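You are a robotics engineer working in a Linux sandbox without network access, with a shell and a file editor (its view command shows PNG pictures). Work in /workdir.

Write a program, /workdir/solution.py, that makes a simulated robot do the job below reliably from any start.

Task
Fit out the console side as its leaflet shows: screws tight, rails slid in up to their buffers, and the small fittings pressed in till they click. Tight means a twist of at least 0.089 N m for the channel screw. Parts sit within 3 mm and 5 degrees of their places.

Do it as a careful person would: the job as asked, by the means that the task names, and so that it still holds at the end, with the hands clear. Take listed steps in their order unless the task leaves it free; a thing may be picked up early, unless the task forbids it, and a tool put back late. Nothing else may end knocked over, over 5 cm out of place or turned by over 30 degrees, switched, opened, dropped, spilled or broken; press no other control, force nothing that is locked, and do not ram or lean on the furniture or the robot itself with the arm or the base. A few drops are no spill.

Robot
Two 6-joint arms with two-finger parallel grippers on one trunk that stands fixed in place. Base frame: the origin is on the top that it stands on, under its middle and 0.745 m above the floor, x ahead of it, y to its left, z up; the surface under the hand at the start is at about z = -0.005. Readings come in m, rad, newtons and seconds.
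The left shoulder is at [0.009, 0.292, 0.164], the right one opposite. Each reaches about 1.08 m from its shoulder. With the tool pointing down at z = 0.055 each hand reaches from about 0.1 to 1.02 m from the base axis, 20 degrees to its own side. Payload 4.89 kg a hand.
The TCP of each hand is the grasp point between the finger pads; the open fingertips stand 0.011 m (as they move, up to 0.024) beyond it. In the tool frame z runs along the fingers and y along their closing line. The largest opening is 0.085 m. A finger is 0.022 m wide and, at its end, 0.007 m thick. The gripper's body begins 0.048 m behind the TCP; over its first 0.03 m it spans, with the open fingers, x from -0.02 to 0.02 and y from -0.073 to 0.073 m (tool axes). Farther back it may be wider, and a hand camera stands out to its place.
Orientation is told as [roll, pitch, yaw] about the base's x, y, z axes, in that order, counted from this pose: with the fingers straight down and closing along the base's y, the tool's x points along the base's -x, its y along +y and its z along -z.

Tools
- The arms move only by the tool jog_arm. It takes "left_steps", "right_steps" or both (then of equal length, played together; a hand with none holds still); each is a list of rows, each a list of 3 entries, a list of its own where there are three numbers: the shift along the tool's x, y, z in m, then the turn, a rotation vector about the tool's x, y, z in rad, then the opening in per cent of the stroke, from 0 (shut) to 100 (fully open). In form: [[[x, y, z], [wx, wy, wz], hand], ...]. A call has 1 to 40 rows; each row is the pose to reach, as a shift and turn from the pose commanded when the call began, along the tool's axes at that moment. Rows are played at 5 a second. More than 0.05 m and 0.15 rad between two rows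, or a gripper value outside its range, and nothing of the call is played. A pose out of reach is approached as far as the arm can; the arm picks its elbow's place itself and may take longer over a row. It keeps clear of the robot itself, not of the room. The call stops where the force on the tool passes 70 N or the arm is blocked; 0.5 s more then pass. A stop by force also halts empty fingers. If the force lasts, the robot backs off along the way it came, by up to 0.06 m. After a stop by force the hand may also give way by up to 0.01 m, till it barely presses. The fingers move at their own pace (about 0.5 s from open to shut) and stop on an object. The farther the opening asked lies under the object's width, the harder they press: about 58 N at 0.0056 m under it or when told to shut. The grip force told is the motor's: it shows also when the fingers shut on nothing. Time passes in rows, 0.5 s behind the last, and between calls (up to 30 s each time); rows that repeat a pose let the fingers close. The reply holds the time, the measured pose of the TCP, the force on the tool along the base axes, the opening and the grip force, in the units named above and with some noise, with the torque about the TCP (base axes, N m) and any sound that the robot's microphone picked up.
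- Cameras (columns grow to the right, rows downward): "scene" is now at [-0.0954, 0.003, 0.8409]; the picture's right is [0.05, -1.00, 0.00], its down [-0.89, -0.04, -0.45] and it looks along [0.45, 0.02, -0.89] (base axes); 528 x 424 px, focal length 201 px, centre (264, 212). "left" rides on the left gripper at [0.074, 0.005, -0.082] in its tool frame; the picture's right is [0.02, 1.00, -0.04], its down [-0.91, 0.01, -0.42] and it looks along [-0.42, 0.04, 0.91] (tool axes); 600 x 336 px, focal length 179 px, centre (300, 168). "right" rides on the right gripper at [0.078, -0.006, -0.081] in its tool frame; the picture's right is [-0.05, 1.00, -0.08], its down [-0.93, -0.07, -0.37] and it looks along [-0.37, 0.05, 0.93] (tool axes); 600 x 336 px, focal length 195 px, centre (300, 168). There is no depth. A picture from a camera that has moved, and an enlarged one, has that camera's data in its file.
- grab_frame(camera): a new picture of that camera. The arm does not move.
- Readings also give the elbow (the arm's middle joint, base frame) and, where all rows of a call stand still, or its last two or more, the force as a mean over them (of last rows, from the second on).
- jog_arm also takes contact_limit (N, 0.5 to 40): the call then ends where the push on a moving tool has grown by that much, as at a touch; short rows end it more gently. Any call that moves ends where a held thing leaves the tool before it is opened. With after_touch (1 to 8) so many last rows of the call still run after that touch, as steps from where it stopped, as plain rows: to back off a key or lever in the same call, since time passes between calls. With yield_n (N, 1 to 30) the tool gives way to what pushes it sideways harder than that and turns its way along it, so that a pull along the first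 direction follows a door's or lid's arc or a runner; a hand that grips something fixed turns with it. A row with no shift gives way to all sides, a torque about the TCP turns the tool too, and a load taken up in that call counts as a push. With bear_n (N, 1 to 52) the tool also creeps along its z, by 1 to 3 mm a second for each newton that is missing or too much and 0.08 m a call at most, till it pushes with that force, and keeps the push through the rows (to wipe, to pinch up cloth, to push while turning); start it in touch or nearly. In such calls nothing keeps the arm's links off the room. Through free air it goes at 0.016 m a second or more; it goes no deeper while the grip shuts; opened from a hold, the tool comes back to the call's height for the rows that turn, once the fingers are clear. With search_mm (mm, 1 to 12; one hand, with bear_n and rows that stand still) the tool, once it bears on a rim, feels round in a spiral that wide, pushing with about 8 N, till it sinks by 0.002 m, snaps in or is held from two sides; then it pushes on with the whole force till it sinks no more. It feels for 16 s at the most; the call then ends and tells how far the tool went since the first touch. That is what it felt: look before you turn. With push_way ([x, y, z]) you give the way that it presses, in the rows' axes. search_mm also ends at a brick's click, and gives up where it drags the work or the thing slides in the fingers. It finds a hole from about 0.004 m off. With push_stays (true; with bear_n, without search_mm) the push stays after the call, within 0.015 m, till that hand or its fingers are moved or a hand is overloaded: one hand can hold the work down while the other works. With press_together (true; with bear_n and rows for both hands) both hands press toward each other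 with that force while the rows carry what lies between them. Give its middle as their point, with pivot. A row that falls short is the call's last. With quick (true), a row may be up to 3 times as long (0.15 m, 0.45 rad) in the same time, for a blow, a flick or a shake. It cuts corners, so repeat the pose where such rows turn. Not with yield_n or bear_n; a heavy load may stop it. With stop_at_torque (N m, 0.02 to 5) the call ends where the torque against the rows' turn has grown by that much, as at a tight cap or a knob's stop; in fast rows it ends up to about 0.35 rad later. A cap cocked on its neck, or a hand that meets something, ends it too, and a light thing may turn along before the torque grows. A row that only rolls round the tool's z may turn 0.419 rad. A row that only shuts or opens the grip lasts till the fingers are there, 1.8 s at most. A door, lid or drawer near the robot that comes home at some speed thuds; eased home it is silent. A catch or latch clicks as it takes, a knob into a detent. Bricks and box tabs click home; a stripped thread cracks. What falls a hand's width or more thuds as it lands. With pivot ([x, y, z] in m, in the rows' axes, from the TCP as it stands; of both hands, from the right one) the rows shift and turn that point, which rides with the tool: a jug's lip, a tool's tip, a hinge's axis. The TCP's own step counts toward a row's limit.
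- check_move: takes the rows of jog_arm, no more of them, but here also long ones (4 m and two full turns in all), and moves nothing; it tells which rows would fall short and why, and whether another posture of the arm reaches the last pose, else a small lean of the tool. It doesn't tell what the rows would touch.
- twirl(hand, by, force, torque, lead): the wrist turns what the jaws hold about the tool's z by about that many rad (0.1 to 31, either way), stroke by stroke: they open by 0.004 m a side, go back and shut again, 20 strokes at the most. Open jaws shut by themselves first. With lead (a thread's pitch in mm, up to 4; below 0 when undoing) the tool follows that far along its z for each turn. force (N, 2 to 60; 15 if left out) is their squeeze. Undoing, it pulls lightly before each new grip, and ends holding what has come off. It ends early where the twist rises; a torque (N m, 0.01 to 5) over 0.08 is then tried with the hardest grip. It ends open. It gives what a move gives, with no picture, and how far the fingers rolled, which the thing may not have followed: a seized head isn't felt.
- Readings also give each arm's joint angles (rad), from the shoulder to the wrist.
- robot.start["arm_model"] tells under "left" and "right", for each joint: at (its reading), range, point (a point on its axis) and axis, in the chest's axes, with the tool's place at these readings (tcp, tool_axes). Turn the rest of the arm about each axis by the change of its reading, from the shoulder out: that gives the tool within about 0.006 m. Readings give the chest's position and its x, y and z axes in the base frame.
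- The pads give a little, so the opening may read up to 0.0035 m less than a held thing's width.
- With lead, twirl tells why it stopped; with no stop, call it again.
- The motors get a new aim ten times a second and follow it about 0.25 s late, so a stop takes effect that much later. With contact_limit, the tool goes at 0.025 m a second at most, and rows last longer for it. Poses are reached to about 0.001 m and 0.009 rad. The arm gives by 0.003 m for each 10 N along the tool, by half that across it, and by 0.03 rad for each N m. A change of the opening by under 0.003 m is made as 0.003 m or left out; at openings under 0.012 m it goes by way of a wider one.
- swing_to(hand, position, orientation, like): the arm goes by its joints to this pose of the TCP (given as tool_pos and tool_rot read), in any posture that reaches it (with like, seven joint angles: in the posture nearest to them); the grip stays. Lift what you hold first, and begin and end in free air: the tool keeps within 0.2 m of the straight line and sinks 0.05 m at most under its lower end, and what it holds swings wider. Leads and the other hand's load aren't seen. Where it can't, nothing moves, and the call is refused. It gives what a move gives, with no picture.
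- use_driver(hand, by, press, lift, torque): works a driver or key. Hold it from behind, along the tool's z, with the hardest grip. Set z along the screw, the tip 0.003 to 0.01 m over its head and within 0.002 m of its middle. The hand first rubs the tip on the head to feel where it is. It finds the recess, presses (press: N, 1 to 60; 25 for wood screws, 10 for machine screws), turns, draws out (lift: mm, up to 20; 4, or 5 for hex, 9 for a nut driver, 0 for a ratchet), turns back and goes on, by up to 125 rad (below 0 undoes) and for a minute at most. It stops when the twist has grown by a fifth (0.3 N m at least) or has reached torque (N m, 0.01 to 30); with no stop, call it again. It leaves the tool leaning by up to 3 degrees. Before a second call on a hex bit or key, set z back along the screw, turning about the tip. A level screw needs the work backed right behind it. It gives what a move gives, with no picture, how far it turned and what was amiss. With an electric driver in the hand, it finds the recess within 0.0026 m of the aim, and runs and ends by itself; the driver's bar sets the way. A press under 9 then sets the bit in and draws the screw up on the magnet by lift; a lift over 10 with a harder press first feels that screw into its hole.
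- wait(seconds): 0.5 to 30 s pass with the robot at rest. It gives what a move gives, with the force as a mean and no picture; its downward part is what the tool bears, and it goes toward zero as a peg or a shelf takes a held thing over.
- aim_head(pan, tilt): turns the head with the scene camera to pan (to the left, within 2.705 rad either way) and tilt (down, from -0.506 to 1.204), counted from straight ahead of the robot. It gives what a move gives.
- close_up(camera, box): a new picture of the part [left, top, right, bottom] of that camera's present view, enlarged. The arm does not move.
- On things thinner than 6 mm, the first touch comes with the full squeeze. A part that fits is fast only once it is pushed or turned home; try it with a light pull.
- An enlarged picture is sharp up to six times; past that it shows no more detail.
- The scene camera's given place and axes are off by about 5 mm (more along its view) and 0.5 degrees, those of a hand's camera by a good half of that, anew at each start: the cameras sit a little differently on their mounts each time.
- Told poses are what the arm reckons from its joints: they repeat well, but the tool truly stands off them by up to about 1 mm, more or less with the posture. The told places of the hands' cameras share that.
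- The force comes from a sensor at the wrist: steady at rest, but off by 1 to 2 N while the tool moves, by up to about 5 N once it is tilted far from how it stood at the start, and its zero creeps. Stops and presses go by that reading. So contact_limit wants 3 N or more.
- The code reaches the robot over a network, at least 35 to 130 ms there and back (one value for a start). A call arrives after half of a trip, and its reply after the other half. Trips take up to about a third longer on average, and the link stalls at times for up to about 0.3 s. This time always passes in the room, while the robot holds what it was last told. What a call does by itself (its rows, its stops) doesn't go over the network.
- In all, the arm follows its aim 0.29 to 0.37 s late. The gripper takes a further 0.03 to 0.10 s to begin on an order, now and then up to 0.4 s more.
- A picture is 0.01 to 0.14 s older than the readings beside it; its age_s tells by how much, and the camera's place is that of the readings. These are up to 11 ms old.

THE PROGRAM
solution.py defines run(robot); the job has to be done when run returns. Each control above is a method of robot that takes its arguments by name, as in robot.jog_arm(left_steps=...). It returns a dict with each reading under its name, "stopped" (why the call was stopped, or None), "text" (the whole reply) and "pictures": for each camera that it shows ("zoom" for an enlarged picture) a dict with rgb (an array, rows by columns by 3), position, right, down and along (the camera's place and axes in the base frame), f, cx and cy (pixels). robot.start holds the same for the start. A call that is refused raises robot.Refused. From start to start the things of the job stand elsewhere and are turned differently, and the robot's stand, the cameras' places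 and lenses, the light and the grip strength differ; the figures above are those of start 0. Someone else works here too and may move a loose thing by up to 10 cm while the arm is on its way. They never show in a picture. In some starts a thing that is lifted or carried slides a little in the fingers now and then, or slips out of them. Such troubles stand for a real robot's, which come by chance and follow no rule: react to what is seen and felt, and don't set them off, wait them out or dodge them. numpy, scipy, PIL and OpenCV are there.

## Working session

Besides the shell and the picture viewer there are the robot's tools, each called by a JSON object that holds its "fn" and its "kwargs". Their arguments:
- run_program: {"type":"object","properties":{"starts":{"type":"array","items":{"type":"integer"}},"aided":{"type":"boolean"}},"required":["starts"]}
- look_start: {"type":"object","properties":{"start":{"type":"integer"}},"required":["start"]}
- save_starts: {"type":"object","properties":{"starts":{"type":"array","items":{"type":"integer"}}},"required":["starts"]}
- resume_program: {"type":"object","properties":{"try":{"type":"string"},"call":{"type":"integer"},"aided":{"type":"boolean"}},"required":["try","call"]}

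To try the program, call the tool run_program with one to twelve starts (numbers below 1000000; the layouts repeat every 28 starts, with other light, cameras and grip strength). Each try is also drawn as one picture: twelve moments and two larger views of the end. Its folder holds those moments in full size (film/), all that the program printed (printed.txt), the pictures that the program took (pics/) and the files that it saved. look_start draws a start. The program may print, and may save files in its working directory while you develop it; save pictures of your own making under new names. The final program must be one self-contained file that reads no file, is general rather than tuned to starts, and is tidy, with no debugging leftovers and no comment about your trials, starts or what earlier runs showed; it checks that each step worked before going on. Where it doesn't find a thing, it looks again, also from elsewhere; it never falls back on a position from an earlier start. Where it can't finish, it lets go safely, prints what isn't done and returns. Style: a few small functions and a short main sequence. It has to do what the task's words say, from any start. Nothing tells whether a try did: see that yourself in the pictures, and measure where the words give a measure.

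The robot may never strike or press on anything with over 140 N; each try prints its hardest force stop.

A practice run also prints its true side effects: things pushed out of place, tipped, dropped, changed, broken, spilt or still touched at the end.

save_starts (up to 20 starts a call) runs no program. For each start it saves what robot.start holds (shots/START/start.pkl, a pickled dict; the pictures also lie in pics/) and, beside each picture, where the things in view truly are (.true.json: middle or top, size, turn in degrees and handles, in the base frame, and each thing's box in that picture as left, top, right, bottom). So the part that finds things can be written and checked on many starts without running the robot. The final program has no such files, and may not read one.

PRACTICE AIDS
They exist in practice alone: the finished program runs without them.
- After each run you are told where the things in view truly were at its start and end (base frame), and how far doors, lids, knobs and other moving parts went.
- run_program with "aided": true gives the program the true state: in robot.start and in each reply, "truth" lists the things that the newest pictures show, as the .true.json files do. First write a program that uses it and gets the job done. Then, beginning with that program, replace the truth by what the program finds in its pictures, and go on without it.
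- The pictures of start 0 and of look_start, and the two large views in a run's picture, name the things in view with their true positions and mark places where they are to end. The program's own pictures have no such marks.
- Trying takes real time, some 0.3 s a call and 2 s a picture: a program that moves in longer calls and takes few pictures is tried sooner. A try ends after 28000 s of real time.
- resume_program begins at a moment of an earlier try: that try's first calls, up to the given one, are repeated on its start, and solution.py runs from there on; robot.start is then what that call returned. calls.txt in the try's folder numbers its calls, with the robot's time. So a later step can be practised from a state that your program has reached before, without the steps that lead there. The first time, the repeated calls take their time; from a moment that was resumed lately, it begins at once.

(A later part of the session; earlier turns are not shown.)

```bash
cd /workdir && cat src/a_base.py src/b_panel.py src/c_parts.py
```

```text
"""Fits out the console side: channels, screws, buffers, rails, catches, clips, dowels.

Poses are 4 x 4 matrices in the base frame. Lengths are in millimetres, save at the robot's interface.
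"""
import contextlib
import dataclasses
import functools
import itertools

import cv2
import numpy as np
from scipy.optimize import least_squares
from scipy.spatial import ConvexHull
from scipy.spatial.transform import Rotation


class Trouble(Exception):
    """A step did not work out."""


# ---------------------------------------------------------------- geometry

def shift(x=0.0, y=0.0, z=0.0):
    pose = np.eye(4)
    pose[:3, 3] = x, y, z
    return pose


def turn(x=0.0, y=0.0, z=0.0):
    """A turn by a rotation vector in degrees."""
    pose = np.eye(4)
    pose[:3, :3] = cv2.Rodrigues(np.radians([x, y, z]))[0]
    return pose


def from_six(six):
    return shift(*six[:3]) @ turn(*six[3:])


def to_six(pose):
    return np.r_[pose[:3, 3], Rotation.from_matrix(pose[:3, :3]).as_rotvec(degrees=True)]


def apply(pose, points):
    return np.asarray(points, float) @ pose[:3, :3].T + pose[:3, 3]


def gap(a, b):
    """Distance and angle between two poses."""
    six = to_six(inv(a) @ b)
    return norm(six[:3]), norm(six[3:])


def heading(pose):
    return np.degrees(np.arctan2(pose[1, 0], pose[0, 0]))


def at_height(pose, z):
    return shift(z=z - pose[2, 3]) @ pose


def blend(a, b, share):
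    return a @ from_six(share * to_six(inv(a) @ b))


def in_steps(poses, step):
    """The way from the first pose through the others, in steps of at most that length and 8 degrees."""
    path = []
    for start, end in zip(poses, poses[1:]):
        count = int(max(np.divide(gap(start, end), (step, 8))) + 0.99)
        path += [blend(start, end, (k + 1) / count) for k in range(count)]
    return path


inv, norm = np.linalg.inv, np.linalg.norm
DOWN = np.diag([-1.0, 1.0, -1.0, 1.0])  # the tool pointing down, its camera on the -x side


# ---------------------------------------------------------------- pictures

class View:
    """A picture with the pose of its camera."""

    def __init__(self, picture, correction=np.eye(4), white=1.0, screens=()):
        self.rgb = (np.asarray(picture["rgb"]) / white).astype(np.float32)
        self.screens = list(screens)  # solids that may hide a part of a thing
        self.f = picture["f"]
        self.centre = np.array([picture["cx"], picture["cy"]]) - 0.5
        self.size = np.array(self.rgb.shape[1::-1])
        axes = np.column_stack([picture[k] for k in ("right", "down", "along")])
        self.told = shift(*1000 * np.asarray(picture["position"]))
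        self.told[:3, :3] = Rotation.from_matrix(axes).as_matrix()
        self.pose = self.told @ correction

    def project(self, points):
        local = apply(inv(self.pose), points)
        return self.centre + self.f * local[..., :2] / np.maximum(local[..., 2:], 1.0)

    def on_level(self, pixels, z):
        """Where the rays through the pixels meet the level z."""
        flat = (np.asarray(pixels) - self.centre) / self.f
        rays = flat @ self.pose[:3, :2].T + self.pose[:3, 2]
        return self.pose[:3, 3] + rays * (z - self.pose[2, 3]) / np.minimum(rays[..., 2:], -1e-3)

    def sample(self, image, pixels):
        """The values at the pixels of an image that has the picture's size."""
        rows = np.float32(pixels).reshape(-1, pixels.shape[-2], 2)
        values = cv2.remap(image, rows, None, cv2.INTER_LINEAR, borderMode=cv2.BORDER_REPLICATE)
        return values.reshape(pixels.shape[:-1] + image.shape[2:])

    def shows(self, pixels, margin=2):
        return np.all((pixels >= margin) & (pixels <= self.size - 1 - margin), axis=-1)

    def box_round(self, points, margin):
        """The box to enlarge so that it shows the points, six times at the most."""
        pixels = np.clip(self.project(points).reshape(-1, 2), 0, self.size)
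        low, high = pixels.min(0) - margin, pixels.max(0) + margin
        half = self.size * np.clip(((high - low) / self.size).max(), 1 / 6, 0.98) / 2
        middle = np.clip((low + high) / 2, half, self.size - half)
        return [int(round(v)) for v in (*(middle - half), *(middle + half))]


# ---------------------------------------------------------------- hands

STROKE = 85.0
SHOULDER = np.array([60.0, 420.0, 164.0])  # on the left arm's first axis


def tip_reach(width):
    """How far the fingertips stand beyond the TCP at this opening."""
    return np.sqrt(57.15 ** 2 - (width / 2 - 5.5) ** 2) - 33.15


@dataclasses.dataclass
class Load:
    kind: object
    pose: np.ndarray  # in the tool's frame
    width: float
    home: np.ndarray  # the pose that it was taken from


class Hand:
    """One arm with its gripper and its camera."""

    def __init__(self, robot, name):
        self.robot, self.name, self.side = robot, name, 1 if name == "left" else -1
        self.reply = robot.start
        self.aim = self.pose
        self.neutral = turn(z=-45 * self.side) @ DOWN  # from here the wrist can roll either way
        self.opening = STROKE
        self.wide = View(robot.start["pictures"][name])
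        self.mount = inv(self.pose) @ self.wide.told
        self.correction, self.white = np.eye(4), 1.0
        self.panel = None  # as this arm reckons it
        self.load = None
        self.clicked = False

    def read(self, what):
        return np.asarray(self.reply[f"{self.name}_{what}"], float)

    @property
    def pose(self):
        pose = shift(*1000 * self.read("tool_pos"))
        pose[:3, :3] = Rotation.from_euler("xyz", self.read("tool_rot")).as_matrix()
        return pose @ DOWN

    @property
    def width(self):
        return 1000 * float(self.read("gripper_width"))

    @property
    def load_pose(self):
        return self.pose @ self.load.pose

    def with_load_at(self, pose):
        return pose @ inv(self.load.pose)

    def steps(self, poses):
        """The poses as rows for this arm, with turns that run on past half a circle."""
        rows, way = [], np.zeros(3)
        for six in (to_six(inv(self.aim) @ pose) for pose in poses):
            other_way = six[3:] * (1 - 360 / max(norm(six[3:]), 1e-9))
            way = other_way if norm(other_way - way) < norm(six[3:] - way) else six[3:]
            rows.append([(six[:3] / 1000).tolist(), np.radians(way).tolist(), 100 * self.opening / STROKE])
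        return {f"{self.name}_steps": rows}

    def reaches(self, *poses):
        """Whether the arm can go through the poses without meeting the robot itself or a joint's end."""
        try:
            text = self.robot.check_move(**self.steps(poses))["text"]
        except self.robot.Refused:
            return False
        return "every row is in reach" in text

    def jog(self, *poses, step=35.0, rows=0, **options):
        """Goes through the poses and stays for some rows. Tells why it stopped early, if it did."""
        path = in_steps((self.aim,) + poses, step)
        path += [poses[-1]] * max(rows, 1 - len(path))
        for k in range(0, len(path), 40):
            part = path[k:k + 40]
            self.reply = self.robot.jog_arm(**self.steps(part), **options)
            self.aim = self.pose if self.reply["stopped"] or "bear_n" in options else part[-1]
            self.clicked |= "snap" in self.reply["text"]
            if self.reply["stopped"]:
                break
        return self.reply["stopped"]

    def move(self, *poses, step=35.0, rows=0):
        """Goes through the poses in free air."""
        for _ in range(3):
            if self.jog(*poses, step=step, rows=rows):
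                raise Trouble(f"the {self.name} arm was {self.reply['stopped']}")
            distance, angle = gap(poses[-1], self.pose)
            if distance < 2 and angle < 1:
                return
            self.aim, poses = self.pose, poses[-1:]
            if norm(self.read("contact_force")) > 14:
                break
        raise Trouble(f"the {self.name} arm does not get to its aim")

    def lift(self, height, step=35.0):
        self.move(shift(z=height) @ self.aim, step=step)

    def back_off(self):
        """Draws the fingers back and up, as far as the arm can."""
        back = self.aim @ shift(z=-15)
        self.jog(back, shift(z=25) @ back, rows=2)
        if gap(self.aim, self.pose)[0] > 2:
            self.aim = self.pose

    def bear(self, force, *poses, **options):
        """Bears down with a force in newtons, aiming a little inward since the arm gives outward under it."""
        out = complex(*self.pose[:2, 3] - SHOULDER[:2] * (1, self.side))
        inward = -0.18 * np.exp(1j * (np.angle(out) + self.side * np.arcsin(134 / abs(out))))
        way = np.array([inward.real, inward.imag, -1]) @ self.aim[:3, :3]
        return self.jog(*poses, bear_n=force, push_way=(way / norm(way)).tolist(), **options)

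    def feel_for_hole(self, reach):
        """Rubs the load round on what it touches. Tells whether it is in a hole then."""
        return "sank" in str(self.bear(10, self.aim, rows=2, search_mm=reach))

    def rub(self, force, radius):
        """Bears down while going twice round a small circle."""
        self.bear(force, *(shift(radius * np.cos(a), radius * np.sin(a)) @ self.aim for a in range(13)), self.aim, rows=3)

    def press(self, *forces):
        """Presses straight down with one force after the other, till something clicks."""
        spot = self.pose[:2, 3]
        for force in forces:
            if not self.clicked:
                astray = self.pose[:2, 3] - spot - 0.15 * self.read("contact_force")[:2]
                self.bear(force, shift(*-astray * (norm(astray) > 0.5)) @ self.aim, rows=6)

    def settle(self):
        self.reply = self.robot.wait(seconds=0.5)

    def grip(self, opening):
        self.opening = float(np.clip(opening, 0, STROKE))
        self.jog(self.aim, rows=2)

    def check_grip(self):
        if abs(self.width - self.load.width) > 2:
            raise Trouble(f"the {self.load.kind.name} has slipped")

    def glance(self):
        return self.look(self.pose[:3, 3], self.wide.size[0])

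    def look(self, points, margin):
        """A picture from the hand's camera, enlarged round the points."""
        self.wide.pose = self.pose @ self.mount @ self.correction
        picture = self.robot.close_up(camera=self.name, box=self.wide.box_round(points, margin))["pictures"]["zoom"]
        return View(picture, self.correction, self.white, finger_solids(self.pose, self.width))


# ---------------------------------------------------------------- the panel
# Its frame lies in the middle of its top face, with x toward the edge that takes the clips.

LANES = (-45.0, 45.0)
DOWEL_HOLES = [(x, y) for y in (107.0, -107.0) for x in (-110.0, 0.0, 110.0)]
PEG_X, SCREW_X, CLIP_X = (-131.0, 64.0), (-91.0, 24.0), 131.0
HOLES = np.array([(x, y, 0.0) for x, y in DOWEL_HOLES]
                 + [(x, y, 0.0) for y in LANES for x in PEG_X + SCREW_X]
                 + [(CLIP_X, y + side, 0.0) for y in LANES for side in (-10, 10)])
PANEL_TOP = 42.0  # over the bench


def dark_spots(view):
    """The middles of the dark spots that have bright ground all round them."""
    grey = view.rgb.mean(2)
    ground = cv2.morphologyEx(cv2.GaussianBlur(grey, (0, 0), 1.0), cv2.MORPH_CLOSE, np.ones((31, 31)))
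    dark = (grey < 0.75 * ground) & (ground > 0.7 * np.percentile(grey, 98))
    _, labels, boxes, _ = cv2.connectedComponentsWithStats(dark.astype(np.uint8))
    spots = []
    for label, (x, y, w, h, area) in enumerate(boxes):
        if area < max(3, 0.4 * w * h) or not view.shows(np.array([[x, y], [x + w, y + h]]), 6).all():
            continue
        window = np.s_[y - 6:y + h + 6, x - 6:x + w + 6]
        away = cv2.distanceTransform((labels[window] != label).astype(np.uint8), cv2.DIST_L2, 3)
        ring = grey[window][(away > 2.5) & (away < 5)]
        weight = np.clip(1.86 - 2 * grey[window] / np.median(ring), 0, 1) * (away < 2.5)
        if np.percentile(ring, 2) > 0.8 * np.median(ring) and weight.sum() > 1:
            rows, columns = np.mgrid[window]
            spots.append([np.average(columns, weights=weight), np.average(rows, weights=weight)])
    return np.reshape(spots, (-1, 2))


def match_pattern(pattern, points, tolerance, stretch):
    """Lays a flat pattern over the points. Gives the indices of the pairs that meet, in both."""
    model, seen = pattern[:, 0] + 1j * pattern[:, 1], points[:, 0] + 1j * points[:, 1]
    first, second = np.nonzero(~np.eye(len(seen), dtype=bool))
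    best, pairs = 0.0, (np.zeros(0, int), np.zeros(0, int))
    for a, b in itertools.combinations(model, 2):
        factor = (seen[second] - seen[first]) / (b - a)
        fits = abs(abs(factor) - 1) < stretch
        if abs(b - a) < 60 or not fits.any():
            continue
        laid = seen[first[fits], None] + factor[fits, None] * (model - a)
        misses = abs(laid[:, :, None] - seen)
        scores = np.clip(1 - (misses.min(2) / tolerance) ** 2, 0, 1).sum(1)
        if scores.max() > best:
            best, miss = scores.max(), misses[scores.argmax()]
            met = np.flatnonzero(miss.min(1) < tolerance)
            pairs = met, miss.argmin(1)[met]
    return pairs


def lay_flat(pattern, points):
    """The level pose that brings the pattern's points nearest to the given ones."""
    a, b = (pattern - pattern.mean(0)) @ [1, 1j, 0], (points - points.mean(0)) @ [1, 1j, 0]
    return shift(*points.mean(0)) @ turn(z=np.angle(np.vdot(a, b), deg=True)) @ shift(*-pattern.mean(0))


def panel_holes(view, z):
    """The panel's holes that the view shows, in the panel's frame, and their pixels."""
    spots = dark_spots(view)[:80]
    holes, seen = match_pattern(HOLES, view.on_level(spots, z), 3.0, 0.22)
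    return HOLES[holes], spots[seen]


def white_of(view, panel):
    white = np.median(view.sample(view.rgb, view.project(apply(panel, 0.5 * HOLES))), axis=0)
    return white / white.mean()


def find_panel(robot):
    """The panel's rough pose and its white in enlarged pictures, from the head camera."""
    z = PANEL_TOP - 5
    for pan in (None, 0.0, 0.5, -0.5):
        if pan is not None:
            robot.aim_head(pan=pan, tilt=1.1)
        wide = View(robot.grab_frame(camera="scene")["pictures"]["scene"])
        places = np.array([(x, y, z) for x in range(200, 520, 20) for y in range(-300, 320, 20)], float)
        square = np.array([(x, y, 0) for x in range(-100, 101, 25) for y in range(-125, 126, 25)])
        pixels = wide.project(places[:, None] + square).astype(np.float32)
        whiteness = cv2.remap(wide.rgb.min(2), pixels, None, cv2.INTER_LINEAR).mean(1)
        box = wide.box_round(places[whiteness.argmax()] + 1.4 * square, 2)
        view = View(robot.close_up(camera="scene", box=box)["pictures"]["zoom"])
        holes, pixels = panel_holes(view, z)
        if len(holes) >= 11:
            stretch = np.sqrt(view.on_level(pixels, z).var(0).sum() / holes.var(0).sum())
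            panel = lay_flat(holes, view.on_level(pixels, view.pose[2, 3] + (z - view.pose[2, 3]) / stretch))
            return panel, white_of(view, panel)
    raise Trouble("the console side is not to be seen")


def calibrate(hand, panel):
    """Views the panel's holes from several sides, to correct the hand's camera and the panel's pose."""
    sightings, mounts = [], []
    for x, y, z, roll, pitch, yaw in ((60, 0, 150, 0, 0, 0), (0, -30, 90, 0, 0, 80), (10, 0, 85, 22, 0, 30),
                                      (0, 0, 85, 0, -20, 0), (30, 0, 90, 0, 20, 0), (10, 0, 85, -22, 0, -30),
                                      (0, 30, 90, 0, 0, -80), (20, 0, 60, 0, 0, 0)):
        hand.move(shift(*panel[:3, 3] + (x, y, z)) @ turn(roll, pitch) @ turn(z=yaw) @ DOWN)
        hand.settle()
        view = View(hand.robot.grab_frame(camera=hand.name)["pictures"][hand.name])
        holes, pixels = panel_holes(view, panel[2, 3])
        mounts.append(to_six(inv(hand.mount) @ inv(hand.pose) @ view.told))
        if len(holes) >= 6 and gap(lay_flat(holes, view.on_level(pixels, panel[2, 3])), panel)[1] < 5:
            sightings.append((view, holes, pixels))
    if len(sightings) < 5:
        raise Trouble(f"the {hand.name} camera does not make out the panel's holes")

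    def misses(x):
        errors = [x[:3] / 30, x[3:6] / 3]
        for view, holes, pixels in sightings:
            view.pose = view.told @ from_six(x[:6])
            errors.append((view.project(apply(panel @ shift(*x[6:9]) @ turn(z=x[9]), holes)) - pixels).ravel())
        return np.concatenate(errors)

    x = least_squares(misses, least_squares(misses, np.zeros(10), loss="soft_l1").x, loss="cauchy", f_scale=0.4).x
    hand.correction = from_six(x[:6])
    hand.mount = hand.mount @ from_six(np.mean(mounts, axis=0))
    hand.panel = panel @ shift(*x[6:9]) @ turn(z=x[9])




# ---------------------------------------------------------------- the things and their places

def box(x, y, z):
    """The corners of a box. Each side is a span, or a length centred on zero."""
    return np.array(list(itertools.product(*(s if np.ndim(s) else (-s / 2, s / 2) for s in (x, y, z)))), float)


def rod(diameter, z, x=0.0):
    rim = diameter / 2 * np.exp(2j * np.pi * np.arange(16) / 16)
    return np.array([(x + p.real, p.imag, level) for p in rim for level in z])


def planes_of(solid):
    return np.unique(ConvexHull(solid).equations.round(6), axis=0)


def edge_points(solid):
    """Points along the edges of a convex solid, each with the direction of its edge."""
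    planes = planes_of(solid)
    on_plane = abs(solid @ planes[:, :3].T + planes[:, 3]) < 1e-3
    points = []
    for a, b in itertools.combinations(range(len(solid)), 2):
        if (on_plane[a] & on_plane[b]).sum() >= 2:
            edge = solid[b] - solid[a]
            count = max(1, round(min(norm(edge) / 1.2, 2 * np.sqrt(norm(edge)))))
            points += [(solid[a] + edge * (k + 0.5) / count, edge / norm(edge)) for k in range(count)]
    return points


@dataclasses.dataclass(eq=False)
class Kind:
    """A kind of thing, made of convex solids. Its frame has z up and x along it; the fingers close along y."""
    name: str
    solids: list
    tint: tuple  # its shares of red, green and blue under white light, in per cent; None where it mirrors
    plain: float  # the clearness of its edges in plain view
    turns: tuple = (0,)  # the turns about z that leave it as it is
    width: float = 0.0  # between the fingers
    tips: float = 0.0  # the level of the fingertips
    spots: tuple = (0,)  # where along x it may be held, the best first
    entry: float = 0.0  # how far it goes into its seat
    sunk: float = 0.0  # how far its origin lies under the top of the tray
    slack: float = 6.0  # how far its tint may be off, at the least
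    shade: float = 999.0  # the brightness that it stays under
    leans: tuple = (0, 10, -10, 20, -20, 30, -30, 38, -38, 45, -45)  # of the tool that holds it

    def __post_init__(self):
        corners = np.vstack(self.solids)
        self.bounds = corners.min(0), corners.max(0)
        self.corners = corners[ConvexHull(corners).vertices]
        self.middle = np.mean(self.bounds, axis=0)
        self.size = norm(np.ptp(corners, axis=0))
        self.end_for_end = shift(*self.middle) @ turn(y=180) @ shift(*-self.middle)
        self.long = np.ptp(corners[:, 0]) > 100
        self.boxes = [(solid.min(0), solid.max(0)) for solid in self.solids if np.ptp(solid[:, 2]) > 0.3]
        self.planes = [planes_of(solid) for solid in self.solids]
        self.marks = [k for k, solid in enumerate(self.solids) if np.ptp(solid[:, 2]) < 0.3]
        edges = np.array([point for solid in self.solids for point in edge_points(solid)])
        self.outline = np.vstack([edges[::6, 0], np.linspace(0, self.middle, 10)])  # to keep clear when carried
        crosswise = abs(edges[:, 1, np.ptp(corners, axis=0).argmax()]) < 0.9
        self.edges = np.repeat(edges, 1 + 2 * crosswise * (np.ptp(corners, axis=0).max() > 100), axis=0)


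def both_sides(*solids):
    return [solid * (1, side, 1) for solid in solids for side in (1, -1)]


ROUND = tuple(range(0, 360, 15))
CHANNEL = Kind("channel", [box(250, 45, (0, 2.5)), box((122.5, 125), 45, (0, 13.5)), rod(4.6, (2.5, 10), 113),
                           rod(5, (2.4, 2.6), -70), rod(5, (2.4, 2.6), 45),
                           *both_sides(box(250, (20, 22.5), (0, 13.5)), box((-125, 103), (16, 22.5), (11, 13.5)),
                                       box((-110, -9), (10.5, 13), (2.4, 2.6)), box((0, 101), (10.5, 13), (2.4, 2.6)))],
               (30, 32, 38), 0.3, width=45, tips=3, spots=(10, 30, 50, 70, 85, 100, -20), entry=6)
RAIL = Kind("rail", [box(228, 27, (7.5, 12.3)), box((-114, -111.5), 20, (12.3, 26)), box((-65, -35), 7.5, (12.2, 12.4)),
                     *(box((x - 5.5, x + 5.5), 4.2, (12.2, 12.4)) for x in (-94, 6, 46, 91)),
                     np.vstack([box((-114, 102), 38, (0, 7.5)), box((113, 114), 30, (2, 5.5))[4:]])],
            (32, 33, 35), 0.45, width=38, tips=1, spots=(-15, -35, -55, 5))
SCREW = Kind("screw", [rod(8.8, (12.2, 15.7)), rod(4.6, (0.3, 6)), rod(4.6, (6, 12.2)), rod(5.6, (15.6, 15.8))],
             (20, 33, 47), 0.33, ROUND, width=9, tips=10, entry=2.5, sunk=6)
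BUFFER = Kind("buffer", [box(15.3, 25.7, (0.4, 20.6))], (17, 30, 53), 0.9, (0, 180), width=26, tips=12.5, entry=8)
CATCH = Kind("catch", [box(42.8, 11.7, (0.6, 8.6)), box((-21.4, -9.4), 11.7, (8.6, 13.2)), box(29, 6.8, (-3.8, 0.6))],
             (63, 21, 16), 0.9, width=12, tips=2, spots=(0, -6, 6), entry=4)
CLIP = Kind("clip", [box(33.6, 15.8, (0.2, 8.5)), *both_sides(box(33.6, (2.1, 7.9), (8.5, 17.8))),
                     rod(4.6, (-7.5, 0.2), -10), rod(4.6, (-7.5, 0.2), 10)],
            (47, 31, 22), 0.45, (0, 180), width=16, tips=6, entry=8, slack=7.5, shade=95)
DOWEL = Kind("dowel", [np.vstack([rod(7.9, (12, z)), rod(6.2, (end,))]) for z, end in ((1, 0), (29, 30))],
             (43, 34, 23), 0.38, ROUND, width=8, tips=18, entry=12, sunk=12, slack=8.5)
DRIVER = Kind("driver", [np.vstack([box(x, y, (112, 219.5)) for x, y in ((40.4, 22), (38, 31), (31, 38), (22, 40.4))]),
                         box(11, 2.6, (221.4, 221.6)), box(2.6, 11, (221.4, 221.6))],
              (23, 49, 28), 0.5, (0, 90, 180, 270), width=42, tips=173, entry=64, leans=(0,))
BIT = Kind("bit", [rod(6.3, (22, 70)), rod(5.6, (7, 22)), np.vstack([rod(5.6, (7,)), rod(2, (0,))])], None, 0.17, ROUND)
STAND = Kind("tool stand", [box((-137.5, 52.5), 70, (-6, 64)), rod(28, (80, 190), -85), rod(11, (63.9, 64.1))], (45, 34, 21), 0.3)
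LEAFLET = Kind("leaflet", [box(420, (0, 2), (0, 297))], (36, 34, 30), 0.4)

TRAY_TOP, RACK_TOP = 16 - PANEL_TOP, 9 - PANEL_TOP
CHANNEL_FLOOR = 2.5
SEATS = {
    CHANNEL: [shift(-21, y) for y in LANES],
    SCREW: [shift(x, y) for y in LANES for x in SCREW_X],
    BUFFER: [shift(92, y, CHANNEL_FLOOR) for y in LANES],
    RAIL: [shift(-30, y, CHANNEL_FLOOR) for y in LANES],
    CATCH: [shift(-80, y, CHANNEL_FLOOR + 12) for y in LANES],
    CLIP: [shift(CLIP_X, y) @ turn(z=90) for y in LANES],
    DOWEL: [shift(x, y, -DOWEL.entry) for x, y in DOWEL_HOLES],
}
```

```bash
cd /workdir && cat src/d_sight.py src/f_room.py
```

```text
# ---------------------------------------------------------------- finding things in pictures

WOOD = (40, 33, 27)
COLOURS = np.float32([1, 1, 1, 0])  # sums the colours among the layers


def finger_solids(tool, opening):
    half, tip = opening / 2 + 0.3, tip_reach(opening)
    solids = both_sides(box(22, (half, half + 6), (tip - 37, tip)),
                        box(15, (half + 6, half + 13), (tip - 40, tip - 7)),
                        np.vstack([box(38, (half + 1, half + 20), (tip - 45, tip - 38)),
                                   box(40, (6, 70), (-90, tip - 75))]))
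    return [planes_of(solid) @ inv(tool) for solid in solids + [box(60, 80, (-130, -72))]]


def likeness(kind, rgb):
    """How well each pixel has the kind's tint, from 0 to 1."""
    if not kind.tint:
        return np.ones_like(rgb[..., 0])
    tint = 100 * (rgb + 1) / (rgb + 1).sum(-1, keepdims=True)
    slack = max(kind.slack, 0.55 * norm(np.subtract(kind.tint, WOOD)))
    miss = ((tint - np.float32(kind.tint)) ** 2).sum(-1) / np.float32(slack ** 2)
    return 1 / (1 + miss ** 3 + (rgb.mean(-1) / kind.shade) ** 6)


def first_hits(solids, eye, rays):
    """For each ray: how far it gets, and the solid and the face's normal that it meets there."""
    depth, index, normal = np.full(len(rays), 1e6), np.full(len(rays), -1), np.zeros((len(rays), 3))
    for k, planes in enumerate(solids):
        slope = rays @ planes[:, :3].T + 1e-12
        ways = -(planes[:, :3] @ eye + planes[:, 3]) / slope
        ways_in = np.where(slope < 0, ways, -np.inf)
        way_in = ways_in.max(1)
        hit = (way_in > 0) & (way_in < np.minimum(depth, np.where(slope > 0, ways, np.inf).min(1)))
        depth[hit], index[hit], normal[hit] = way_in[hit], k, planes[ways_in.argmax(1)[hit], :3]
    return depth, index, normal


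@functools.lru_cache(maxsize=40)
def layers(view, kind, blur):
    """A view's colours, made vivid, and their likeness to the kind's."""
    vivid = 2 * view.rgb - view.rgb.mean(2, keepdims=True)
    return cv2.GaussianBlur(np.dstack([vivid, likeness(kind, cv2.GaussianBlur(view.rgb, (0, 0), 0.8))]), (0, 0), blur)


class Trace:
    """The edges that a thing should show in a view, to be laid against the picture at a scale in mm."""

    def __init__(self, kind, pose, view, scale):
        eye, (points, tangents) = apply(inv(pose), view.pose[:3, 3]), kind.edges.transpose(1, 0, 2)
        distance = norm(points - eye, axis=1)
        across = np.cross(points - eye, tangents)
        across /= norm(across, axis=1, keepdims=True)
        solids = kind.planes + [planes @ pose for planes in view.screens]
        depth, index, normal = map(np.array, zip(*(
            first_hits(solids, eye, (points + way * across - eye) / distance[:, None]) for way in (0.12, -0.12))))
        on_thing = (index >= 0) & (index < len(kind.planes))
        edge = (((normal[0] * normal[1]).sum(1) < 0.8) | (abs(depth[0] - depth[1]) > 2)
                | (np.isin(index, kind.marks).sum(0) == 1))
        seen = (edge & on_thing.any(0) & (abs(depth.min(0) - distance) < 2)
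                & view.shows(view.project(apply(pose, points)), 3))
        self.view, self.points, self.across = view, points[seen], across[seen]
        self.bare = np.mean((index.min(0) < len(kind.planes)) | (depth.min(0) > distance - 2))
        self.inside = (1.0 * on_thing[0] - on_thing[1])[seen]  # 1 or -1 on the outline, by the side the thing is on
        step = 2 ** max(0, round(5 * np.log2(scale * view.f / distance.mean())) / 5)
        self.scale = step * distance.mean() / view.f
        offsets = view.project(apply(pose, self.points + self.across)) - view.project(apply(pose, self.points))
        self.offsets = step * offsets / norm(offsets, axis=1, keepdims=True)
        self.image = layers(view, kind, 0.6 * step)

    def evidence(self, poses):
        """For each pose and edge point: how plain the edge is there, and how well the tint ends there."""
        pixels = self.view.project(self.points @ poses[:, :3, :3].transpose(0, 2, 1) + poses[:, None, :3, 3])
        a, b = (self.view.sample(self.image, pixels + way * self.offsets) for way in (1, -1))
        contrast = abs(a - b) @ COLOURS / ((a + b) @ COLOURS + 90)
        return contrast / (contrast + 0.08), (a - b)[..., 3] * self.inside


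def fit(kind, views, guess, frame, spread):
    """Lays a thing's edges on the views. It may be off the guess by `spread` (mm, degrees) in the frame's axes.

    Gives its pose, and how clearly it shows there: about 1 where it is in plain view.
    """
    free = np.diag(spread)[np.flatnonzero(spread)]

    def poses(errors):
        six = errors @ free
        moves = np.tile(np.eye(4), (len(six), 1, 1))
        moves[:, :3, 3], moves[:, :3, :3] = six[:, :3], Rotation.from_rotvec(six[:, 3:], degrees=True).as_matrix()
        return frame @ moves @ inv(frame) @ guess

    def best_of(errors):
        scores = np.hstack([sum(trace.evidence(poses(errors))) for trace in traces]).mean(1)
        return errors[np.argmax(scores - 0.004 * (errors ** 2).sum(1) - (abs(errors) > 2.5).sum(1))]

    error, units = np.zeros(len(free)), np.eye(len(free))
    reach = max(0.8, min(max(spread[:3]), 0.3 * np.median(np.ptp(kind.bounds, axis=0)), 30))
    for scale in np.geomspace(reach, 0.35, 5):
        pose = poses(error[None])[0]
        traces = [trace for trace in (Trace(kind, pose, view, scale) for view in views) if len(trace.points) > 8]
        if not traces:
            return guess, 0.0
        if scale == reach:
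            error = best_of(np.random.default_rng(0).normal(0, 0.7, (400, len(free))))
        slopes = np.vstack([np.transpose([((apply(inv(pose) @ moved, trace.points) - trace.points) * trace.across).sum(1)
                                          for moved in poses(error + 0.01 * units)]) / trace.scale
                            for trace in traces]) / 0.01
        for way in 2 * list(np.linalg.svd(slopes, full_matrices=False)[2]):
            step = min(0.1, 0.25 / (abs(slopes @ way).max() + 1e-6))
            error = best_of(error + np.arange(-20, 21)[:, None] * step * way)
    pose = poses(error[None])[0]
    return pose, clearness(traces, pose) / kind.plain


def clearest(results):
    return max(results, key=lambda result: result[1], default=(None, 0.0))


def refit(kind, views, guess, frame, near, far, pitches=(0,)):
    """A fit within the spread `near`, unless one within the spread `far` round one of the pitches is much clearer."""
    close = clearest(fit(kind, views, guess, frame, np.multiply(near, share)) for share in (0.35, 1))
    wide = clearest(fit(kind, views, frame @ turn(y=pitch) @ inv(frame) @ guess, frame, far) for pitch in pitches)
    if wide[1] < close[1] + 0.1:
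        return close
    return clearest([wide, fit(kind, views, wide[0], frame, np.multiply(far, 0.4))])


def clearness(traces, pose):
    """How much better the edges lie on the pictures at this pose than a little beside it."""
    gains = []
    for trace in traces:
        beside = [shift(*6 * trace.scale * trace.view.pose[:3, :2] @ (np.cos(a), np.sin(a)))
                  for a in np.arange(8) * np.pi / 4]
        edges, tints = trace.evidence(np.array([np.eye(4)] + beside) @ pose)
        inner = trace.view.project(apply(pose, 0.7 * trace.points + 0.3 * trace.points.mean(0)))
        tinted = min(1.0, 1.5 * trace.view.sample(trace.image, inner)[:, 3].mean())
        gains.append(tinted * min(1.0, 3 * trace.bare) * ((edges + tints)[0] - np.median((edges + tints)[1:], axis=0)))
    return float(np.concatenate(gains).mean())


def standing_out(rgb):
    """How much each pixel differs from those round it, from 0 to 1."""
    ground = cv2.medianBlur(np.clip(rgb, 0, 255).astype(np.uint8), 41).astype(np.float32)
    contrast = abs(rgb - ground).sum(2) / ((rgb + ground).sum(2) + 30)
    return contrast / (contrast + 0.08)


def colours_at(view, places):
    return view.sample(cv2.GaussianBlur(view.rgb, (0, 0), 0.8), view.project(places))


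def in_sight(view, places):
    eye = view.pose[:3, 3]
    free = first_hits(view.screens, eye, (places - eye).reshape(-1, 3))[0] > 0.85
    return view.shows(view.project(places)) & free.reshape(places.shape[:-1])


def relief(views, places, level):
    """How plainly something at the places rises over the ground: two views then show the ground behind it differently."""
    signs = []
    for view in views:
        behind = view.on_level(view.project(places), level)
        a, b = (colours_at(other, behind) for other in views)
        signs.append(standing_out(a - b + np.median(b)) * np.all([in_sight(other, behind) for other in views], axis=0))
    return np.min(signs, axis=0)


def likely_places(kind, views, panel, ground, size, count):
    """Frames on the ground where the pictures look most like a thing of this kind and size, with scores."""
    cell, level = min(size[:2]) / 8, panel[2, 3] + ground[1][2]
    rim = apply(inv(panel), views[0].on_level(views[0].size * [(0, 0), (0, 1), (1, 0), (1, 1)], level))
    low, high = np.clip([rim.min(0), rim.max(0)], *np.clip(ground, -620, 620))[:, :2]
    x, y = np.meshgrid(*(np.arange(a - 8 * cell, b + 8 * cell, cell) for a, b in zip(low, high)))
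    places = apply(panel, np.dstack([x, y, 0 * x + ground[1][2] + size[2] / 2]))
    signs = likeness(kind, colours_at(views[0], places)) * in_sight(views[0], places)
    if kind.turns == ROUND:
        signs = (0.5 + 0.5 * signs) * relief(views, places, level)
    elif not kind.long:
        signs *= standing_out(colours_at(views[0], places))
    yaws, scores = np.arange(0, 180, 4 if kind.long else 15), []
    half = int(norm(size[:2]) / 2 / cell) + 4
    grid = cell * (np.arange(-half, half + 1) + 1j * np.arange(-half, half + 1)[:, None])
    for yaw in yaws:
        local = grid * np.exp(-1j * np.radians(yaw))
        beyond = np.maximum(abs(local.real) - size[0] / 2, abs(local.imag) - size[1] / 2) / cell
        inner, ring = beyond <= 0, (beyond > 0) & (beyond < 3.5)
        scores.append(cv2.filter2D(signs, -1, inner / inner.sum() - ring / ring.sum(), borderType=cv2.BORDER_CONSTANT))
    best, yaw = np.max(scores, axis=0), yaws[np.argmax(scores, axis=0)]
    peaks = map(tuple, np.argwhere(((best > 0.08) & (best == cv2.dilate(best, np.ones((11, 11)))))[8:-8, 8:-8]) + 8)
    return [(panel @ shift(x[peak], y[peak], ground[1][2]) @ turn(z=yaw[peak]), best[peak])
            for peak in sorted(peaks, key=lambda peak: -best[peak])[:count]]


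def find(kind, views, panel, ground, rest, count):
    """Poses, with their clearness, at which the thing may lie in the posture `rest` on a box in the panel's frame."""
    corners = apply(rest, kind.corners)
    low, high = np.maximum(corners.min(0), (-1e3, -1e3, 0)), corners.max(0)
    size, upright = high - low, rest[2, 2] > 0.9
    turns = [a for a in range(0, 360, 90 if max(size[:2]) < 2 * min(size[:2]) else 180)
             if not (a and upright and (a in kind.turns or a - 90 in kind.turns[1:]))]
    found = []
    for place, score in likely_places(kind, views, panel @ shift(z=low[2]), ground, size, count):
        ray = place[:3, 3] - views[0].pose[:3, 3]
        slack = 3 + size[:2] / 15 + 0.4 * size[2] * norm(ray[:2]) / -ray[2]
        spread = (2, 2, 0, 0, 0, 0) if upright and kind.turns == ROUND else (*slack, 0, 0, 0, 4 if kind.long else 20)
        centred = shift(*-(low + high)[:2] / 2, -low[2]) @ rest
        pose, clear = clearest(fit(kind, views, place @ turn(z=a) @ centred, place @ turn(z=a), spread) for a in turns)
        found.append((pose, np.sqrt(max(0, 2.5 * clear * score)) if kind.turns == ROUND else clear))
    return found


def favour_row(found, count):
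    """Raises the clearness of those finds that make up the best evenly spaced row of so many."""
    points, clear = np.array([pose[:2, 3] for pose, _ in found]), np.array([clear for _, clear in found])
    best, members = 0.0, np.zeros(len(found), bool)
    for a, b in itertools.combinations(points, 2):
        near = norm(np.linspace(a, b, count)[:, None] - points, axis=2) < 3.5
        if norm(a - b) > 20 * count and (near * clear).max(1).sum() > best:
            best, members = (near * clear).max(1).sum(), near.any(0) * near.any(1).all()
    return [(pose, clear * (1 + 0.6 * member)) for (pose, clear), member in zip(found, members)]


# ---------------------------------------------------------------- the arms in the room

COLUMNS = [(*SHOULDER[:2], (60, 100, 240, 300), (92, 65, 65, -100)),  # x, y, levels and radii of an arm's foot
           (30, 285, (60, 110, 620, 700), (-50, 60, 60, -100))]  # and of its upper arm when parked


def arm_shape(side, tool, opening):
    """The arm and its hand as balls (x, y, z, radius), and the spare to the ends of its reach in mm."""
    base, axis = SHOULDER * (1, side, 1), tool[:3, 2]
    wrist = tool[:3, 3] - 242 * axis
    radius = norm((wrist - base)[:2])
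    pan = np.arctan2(*(wrist - base)[1::-1]) + side * np.arcsin(134 / max(radius, 134))
    out, left = np.array([np.cos(pan), np.sin(pan), 0]), np.array([-np.sin(pan), np.cos(pan), 0])
    inward, back = -side * left, np.cross(left, axis)
    back /= norm(back)
    forearm_end = wrist + 100 * back - 127 * inward
    span = complex((forearm_end - base) @ out, forearm_end[2] - base[2])
    lift = np.angle(span) + np.arccos(min((425 ** 2 - 392 ** 2 + abs(span) ** 2) / (850 * abs(span)), 1))
    elbow = base + 425 * (np.cos(lift) * out + (0, 0, np.sin(lift))) + 7 * inward
    arm = [(*elbow, 48), (*elbow + 20 * inward, 65), (*forearm_end - (0, 0, 50), 45), (*wrist + 50 * back, 50)]
    arm += [(*forearm_end + way * inward, 52) for way in (-20, 30, 80, 127)]
    arm += [(*forearm_end + share * (elbow - forearm_end), 48) for share in (0.15, 0.3, 0.45)]
    half, tip = opening / 2, tip_reach(opening)
    finger = [(x, half + 3, tip - z, 3.5) for x in (-7.5, 0, 7.5) for z in (3.5, 12, 20, 28)]
    finger += [(x, half + 3, tip - 1, 1) for x in (-10, 10)]
    finger += [(x, half + y, tip - z, 6) for x in (-4, 4) for y, z in ((7, 12), (7.5, 19), (8, 26))]
    finger += [(x, y, tip - z, 7) for x in (-13, 13) for y, z in ((half + 6, 44), (half + 15, 44), (0.6 * half + 10, 60))]
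    finger += [(0, half + 9, tip - 38, 13), (0, half + 16, tip - 53, 16), (0, 0.6 * half + 36, tip - 70, 17),
               (0, 0.2 * half + 52, tip - 85, 18), (0, 35, -90, 25)]
    hand = np.array([(x, way * y, z, r) for x, y, z, r in finger for way in (1, -1)]
                    + [(0, 0, z, 47) for z in (-100, -140, -190, -242)] + [(84, 0, -92, 32), (50, 0, -120, 30)])
    roll = np.degrees(np.arccos(np.clip(back @ tool[:3, 0], -1, 1)))
    balls = np.vstack([arm, np.c_[apply(tool, hand[:, :3]), hand[:, 3]]])
    off_other = [norm(balls[:, :2] - (x, -side * y), axis=1) - balls[:, 3] - np.interp(balls[:, 2], levels, radii)
                 for x, y, levels, radii in COLUMNS]
    return balls, min(800 - abs(span), radius - 190, 168 - roll, np.min(off_other))


@dataclasses.dataclass(eq=False)
class Thing:
    kind: Kind
    pose: np.ndarray
    fitted: bool = False
    margin: float = 0.0  # to be kept round it
    stray: bool = False  # it has fallen, or was put aside
    jumps: int = 0  # how often it was not where the last look had it


class Room:
    """The workplace round the panel, and the things seen in it."""

    FIXTURES = {"bench": ((-2000, -2000, -500), (2000, 2000, -PANEL_TOP)),
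                "side wall": ((600, -2000, -500), (2000, 2000, 2000)),
                "back wall": ((-2000, 430, -500), (2000, 2000, 2000)),
                "jig": ((-167, -137, -500), (167, 137, -18)),
                "near stops": ((-167, -137, -500), (167, -76, -8)),
                "far stops": ((-167, 76, -500), (167, 137, -8)),
                "panel": ((-150, -120, -500), (150, 120, 0)),
                "tray": ((195, -139, -500), (435, 40, TRAY_TOP))}

    def __init__(self, panel, head_error=np.eye(4)):
        self.panel, self.things = panel, []
        self.head_error = head_error  # from where the head camera has a thing to where it is
        self.dismissed = []  # things that are no longer there, or were not at a closer look
        self.misses = []  # grasps that did not get their thing
        self.sockets = []  # the poses from which things were drawn in the present step
        self.lost = False  # a thing has got out of sight
        self.lookouts = []  # poses of the left hand, each with its view as the present step began

    def loose(self, kind):
        return [thing for thing in self.things if thing.kind is kind and not thing.fitted]

    def dismiss(self, thing):
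        self.things.remove(thing)
        if thing.stray:
            self.lost = True
        else:
            self.dismissed.append(thing)

    def look(self, hand, points, margin=12):
        view = hand.look(points, margin)
        view.screens += [planes_of(box(*np.transpose(self.FIXTURES[name]))) @ inv(self.panel)
                         for name in ("jig", "panel", "tray")]
        view.screens += [planes_of(box(*np.transpose(solid))) @ inv(thing.pose) for thing in self.things
                         if thing.fitted and thing.kind is CHANNEL for solid in CHANNEL.boxes]
        return view

    def clearance(self, balls, without=None):
        """How far the balls keep off everything but the one thing."""
        blocks = [(self.panel, *bounds) for bounds in self.FIXTURES.values()]
        blocks += [(thing.pose, low - thing.margin, high + thing.margin)
                   for thing in self.things if thing is not without for low, high in thing.kind.boxes]
        poses, low, high = (np.array(column, float) for column in zip(*blocks))
        local = (balls[:, :3] - poses[:, None, :3, 3]) @ poses[:, :3, :3]
        outside = np.maximum(low[:, None] - local, local - high[:, None])
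        return (norm(np.maximum(outside, 0), axis=2) + np.minimum(outside.max(2), 0) - balls[:, 3]).min()

    def afloat(self, kind, pose):
        """How far a thing at this pose keeps off everything else."""
        return self.clearance(np.c_[apply(pose, kind.corners), 0 * kind.corners[:, 0]])

    def spare(self, hand, tool, opening, without=None, stretch=0.0):
        balls, reach = arm_shape(hand.side, tool, opening)
        return min(reach + stretch, self.clearance(balls, without))

    def spare_along(self, hand, path, stretch):
        """The least room on the way, against what its ends have."""
        poses = [blend(a, b, share) for a, b in zip([hand.aim] + path, path)
                 for share in np.linspace(0, 1, 2 + int(gap(a, b)[0] / 20 + gap(a, b)[1] / 10))]
        checks = [[self.spare(hand, pose, max(hand.width, hand.opening), stretch=stretch) for pose in poses]]
        if hand.load:
            points = hand.load.kind.outline
            checks.append([self.clearance(np.c_[apply(pose @ hand.load.pose, points), np.full(len(points), 12)])
                           for pose in poses])
        return min(min(spares) - min(0, spares[0], spares[-1]) for spares in checks)

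    def above(self, hand, pose, neutral):
        """A pose as high as the neutral one: straight over the pose, or else as little as may be toward the neutral."""
        tops = [blend(at_height(pose, max(pose[2, 3], neutral[2, 3])), neutral, share) for share in (0, 0.1, 0.2, 0.4)]
        return next((top for top in tops if self.spare(hand, top, hand.opening) > 0), tops[0])

    def way(self, hand, goal, level=75.0):
        """A free way to the goal, if there is one, with the TCP at least `level` over the panel in between.

        It leads straight up and down if it can, else aslant by way of the panel's middle.
        """
        for (stretch, slant), rise in itertools.product(((0, 0), (30, 0), (30, 0.3), (30, 0.8)), (0, 50, 120, 220)):
            neutral = shift(*self.panel[:3, 3] + (0, 0, level + rise)) @ hand.neutral
            first, last = (self.above(hand, pose, neutral) for pose in (hand.aim, goal))
            first = blend(first, neutral, slant)
            middle = shift(*self.panel[:2, 3], (first[2, 3] + last[2, 3]) / 2)
            as_first, neutral, as_last = (middle @ shift(*-pose[:3, 3]) @ pose for pose in (first, neutral, last))
            for via in ([], [as_first, as_last], [as_first, neutral, as_last]):
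                way = [first, *via, last, goal]
                if self.spare_along(hand, way, stretch) > -1 and hand.reaches(*way):
                    return way
        return None

    def travel(self, hand, goal, level=75.0, step=35.0):
        way = self.way(hand, goal, level)
        if not way:
            raise Trouble(f"the {hand.name} arm has no free way")
        hand.move(*way, step=step, rows=3)

    def face(self, hand, target, distance, tilts=(0, 15, 30), yaws=(0, -45, -90, 45, -135, 90)):
        """Brings the hand's camera before the target at one of the tilts and yaws. Tells whether it could."""
        for tilt, yaw, slant in itertools.product(tilts, yaws, (10, 22)):
            camera = shift(*target) @ turn(z=yaw * hand.side) @ turn(y=-tilt) @ shift(z=distance)
            tool = camera @ turn(y=slant) @ DOWN @ shift(*-hand.mount[:3, 3])
            way = self.spare(hand, tool, hand.opening) > 3 and self.way(hand, tool)
            if way:
                hand.move(*way, rows=3)
                return True
        return False
```

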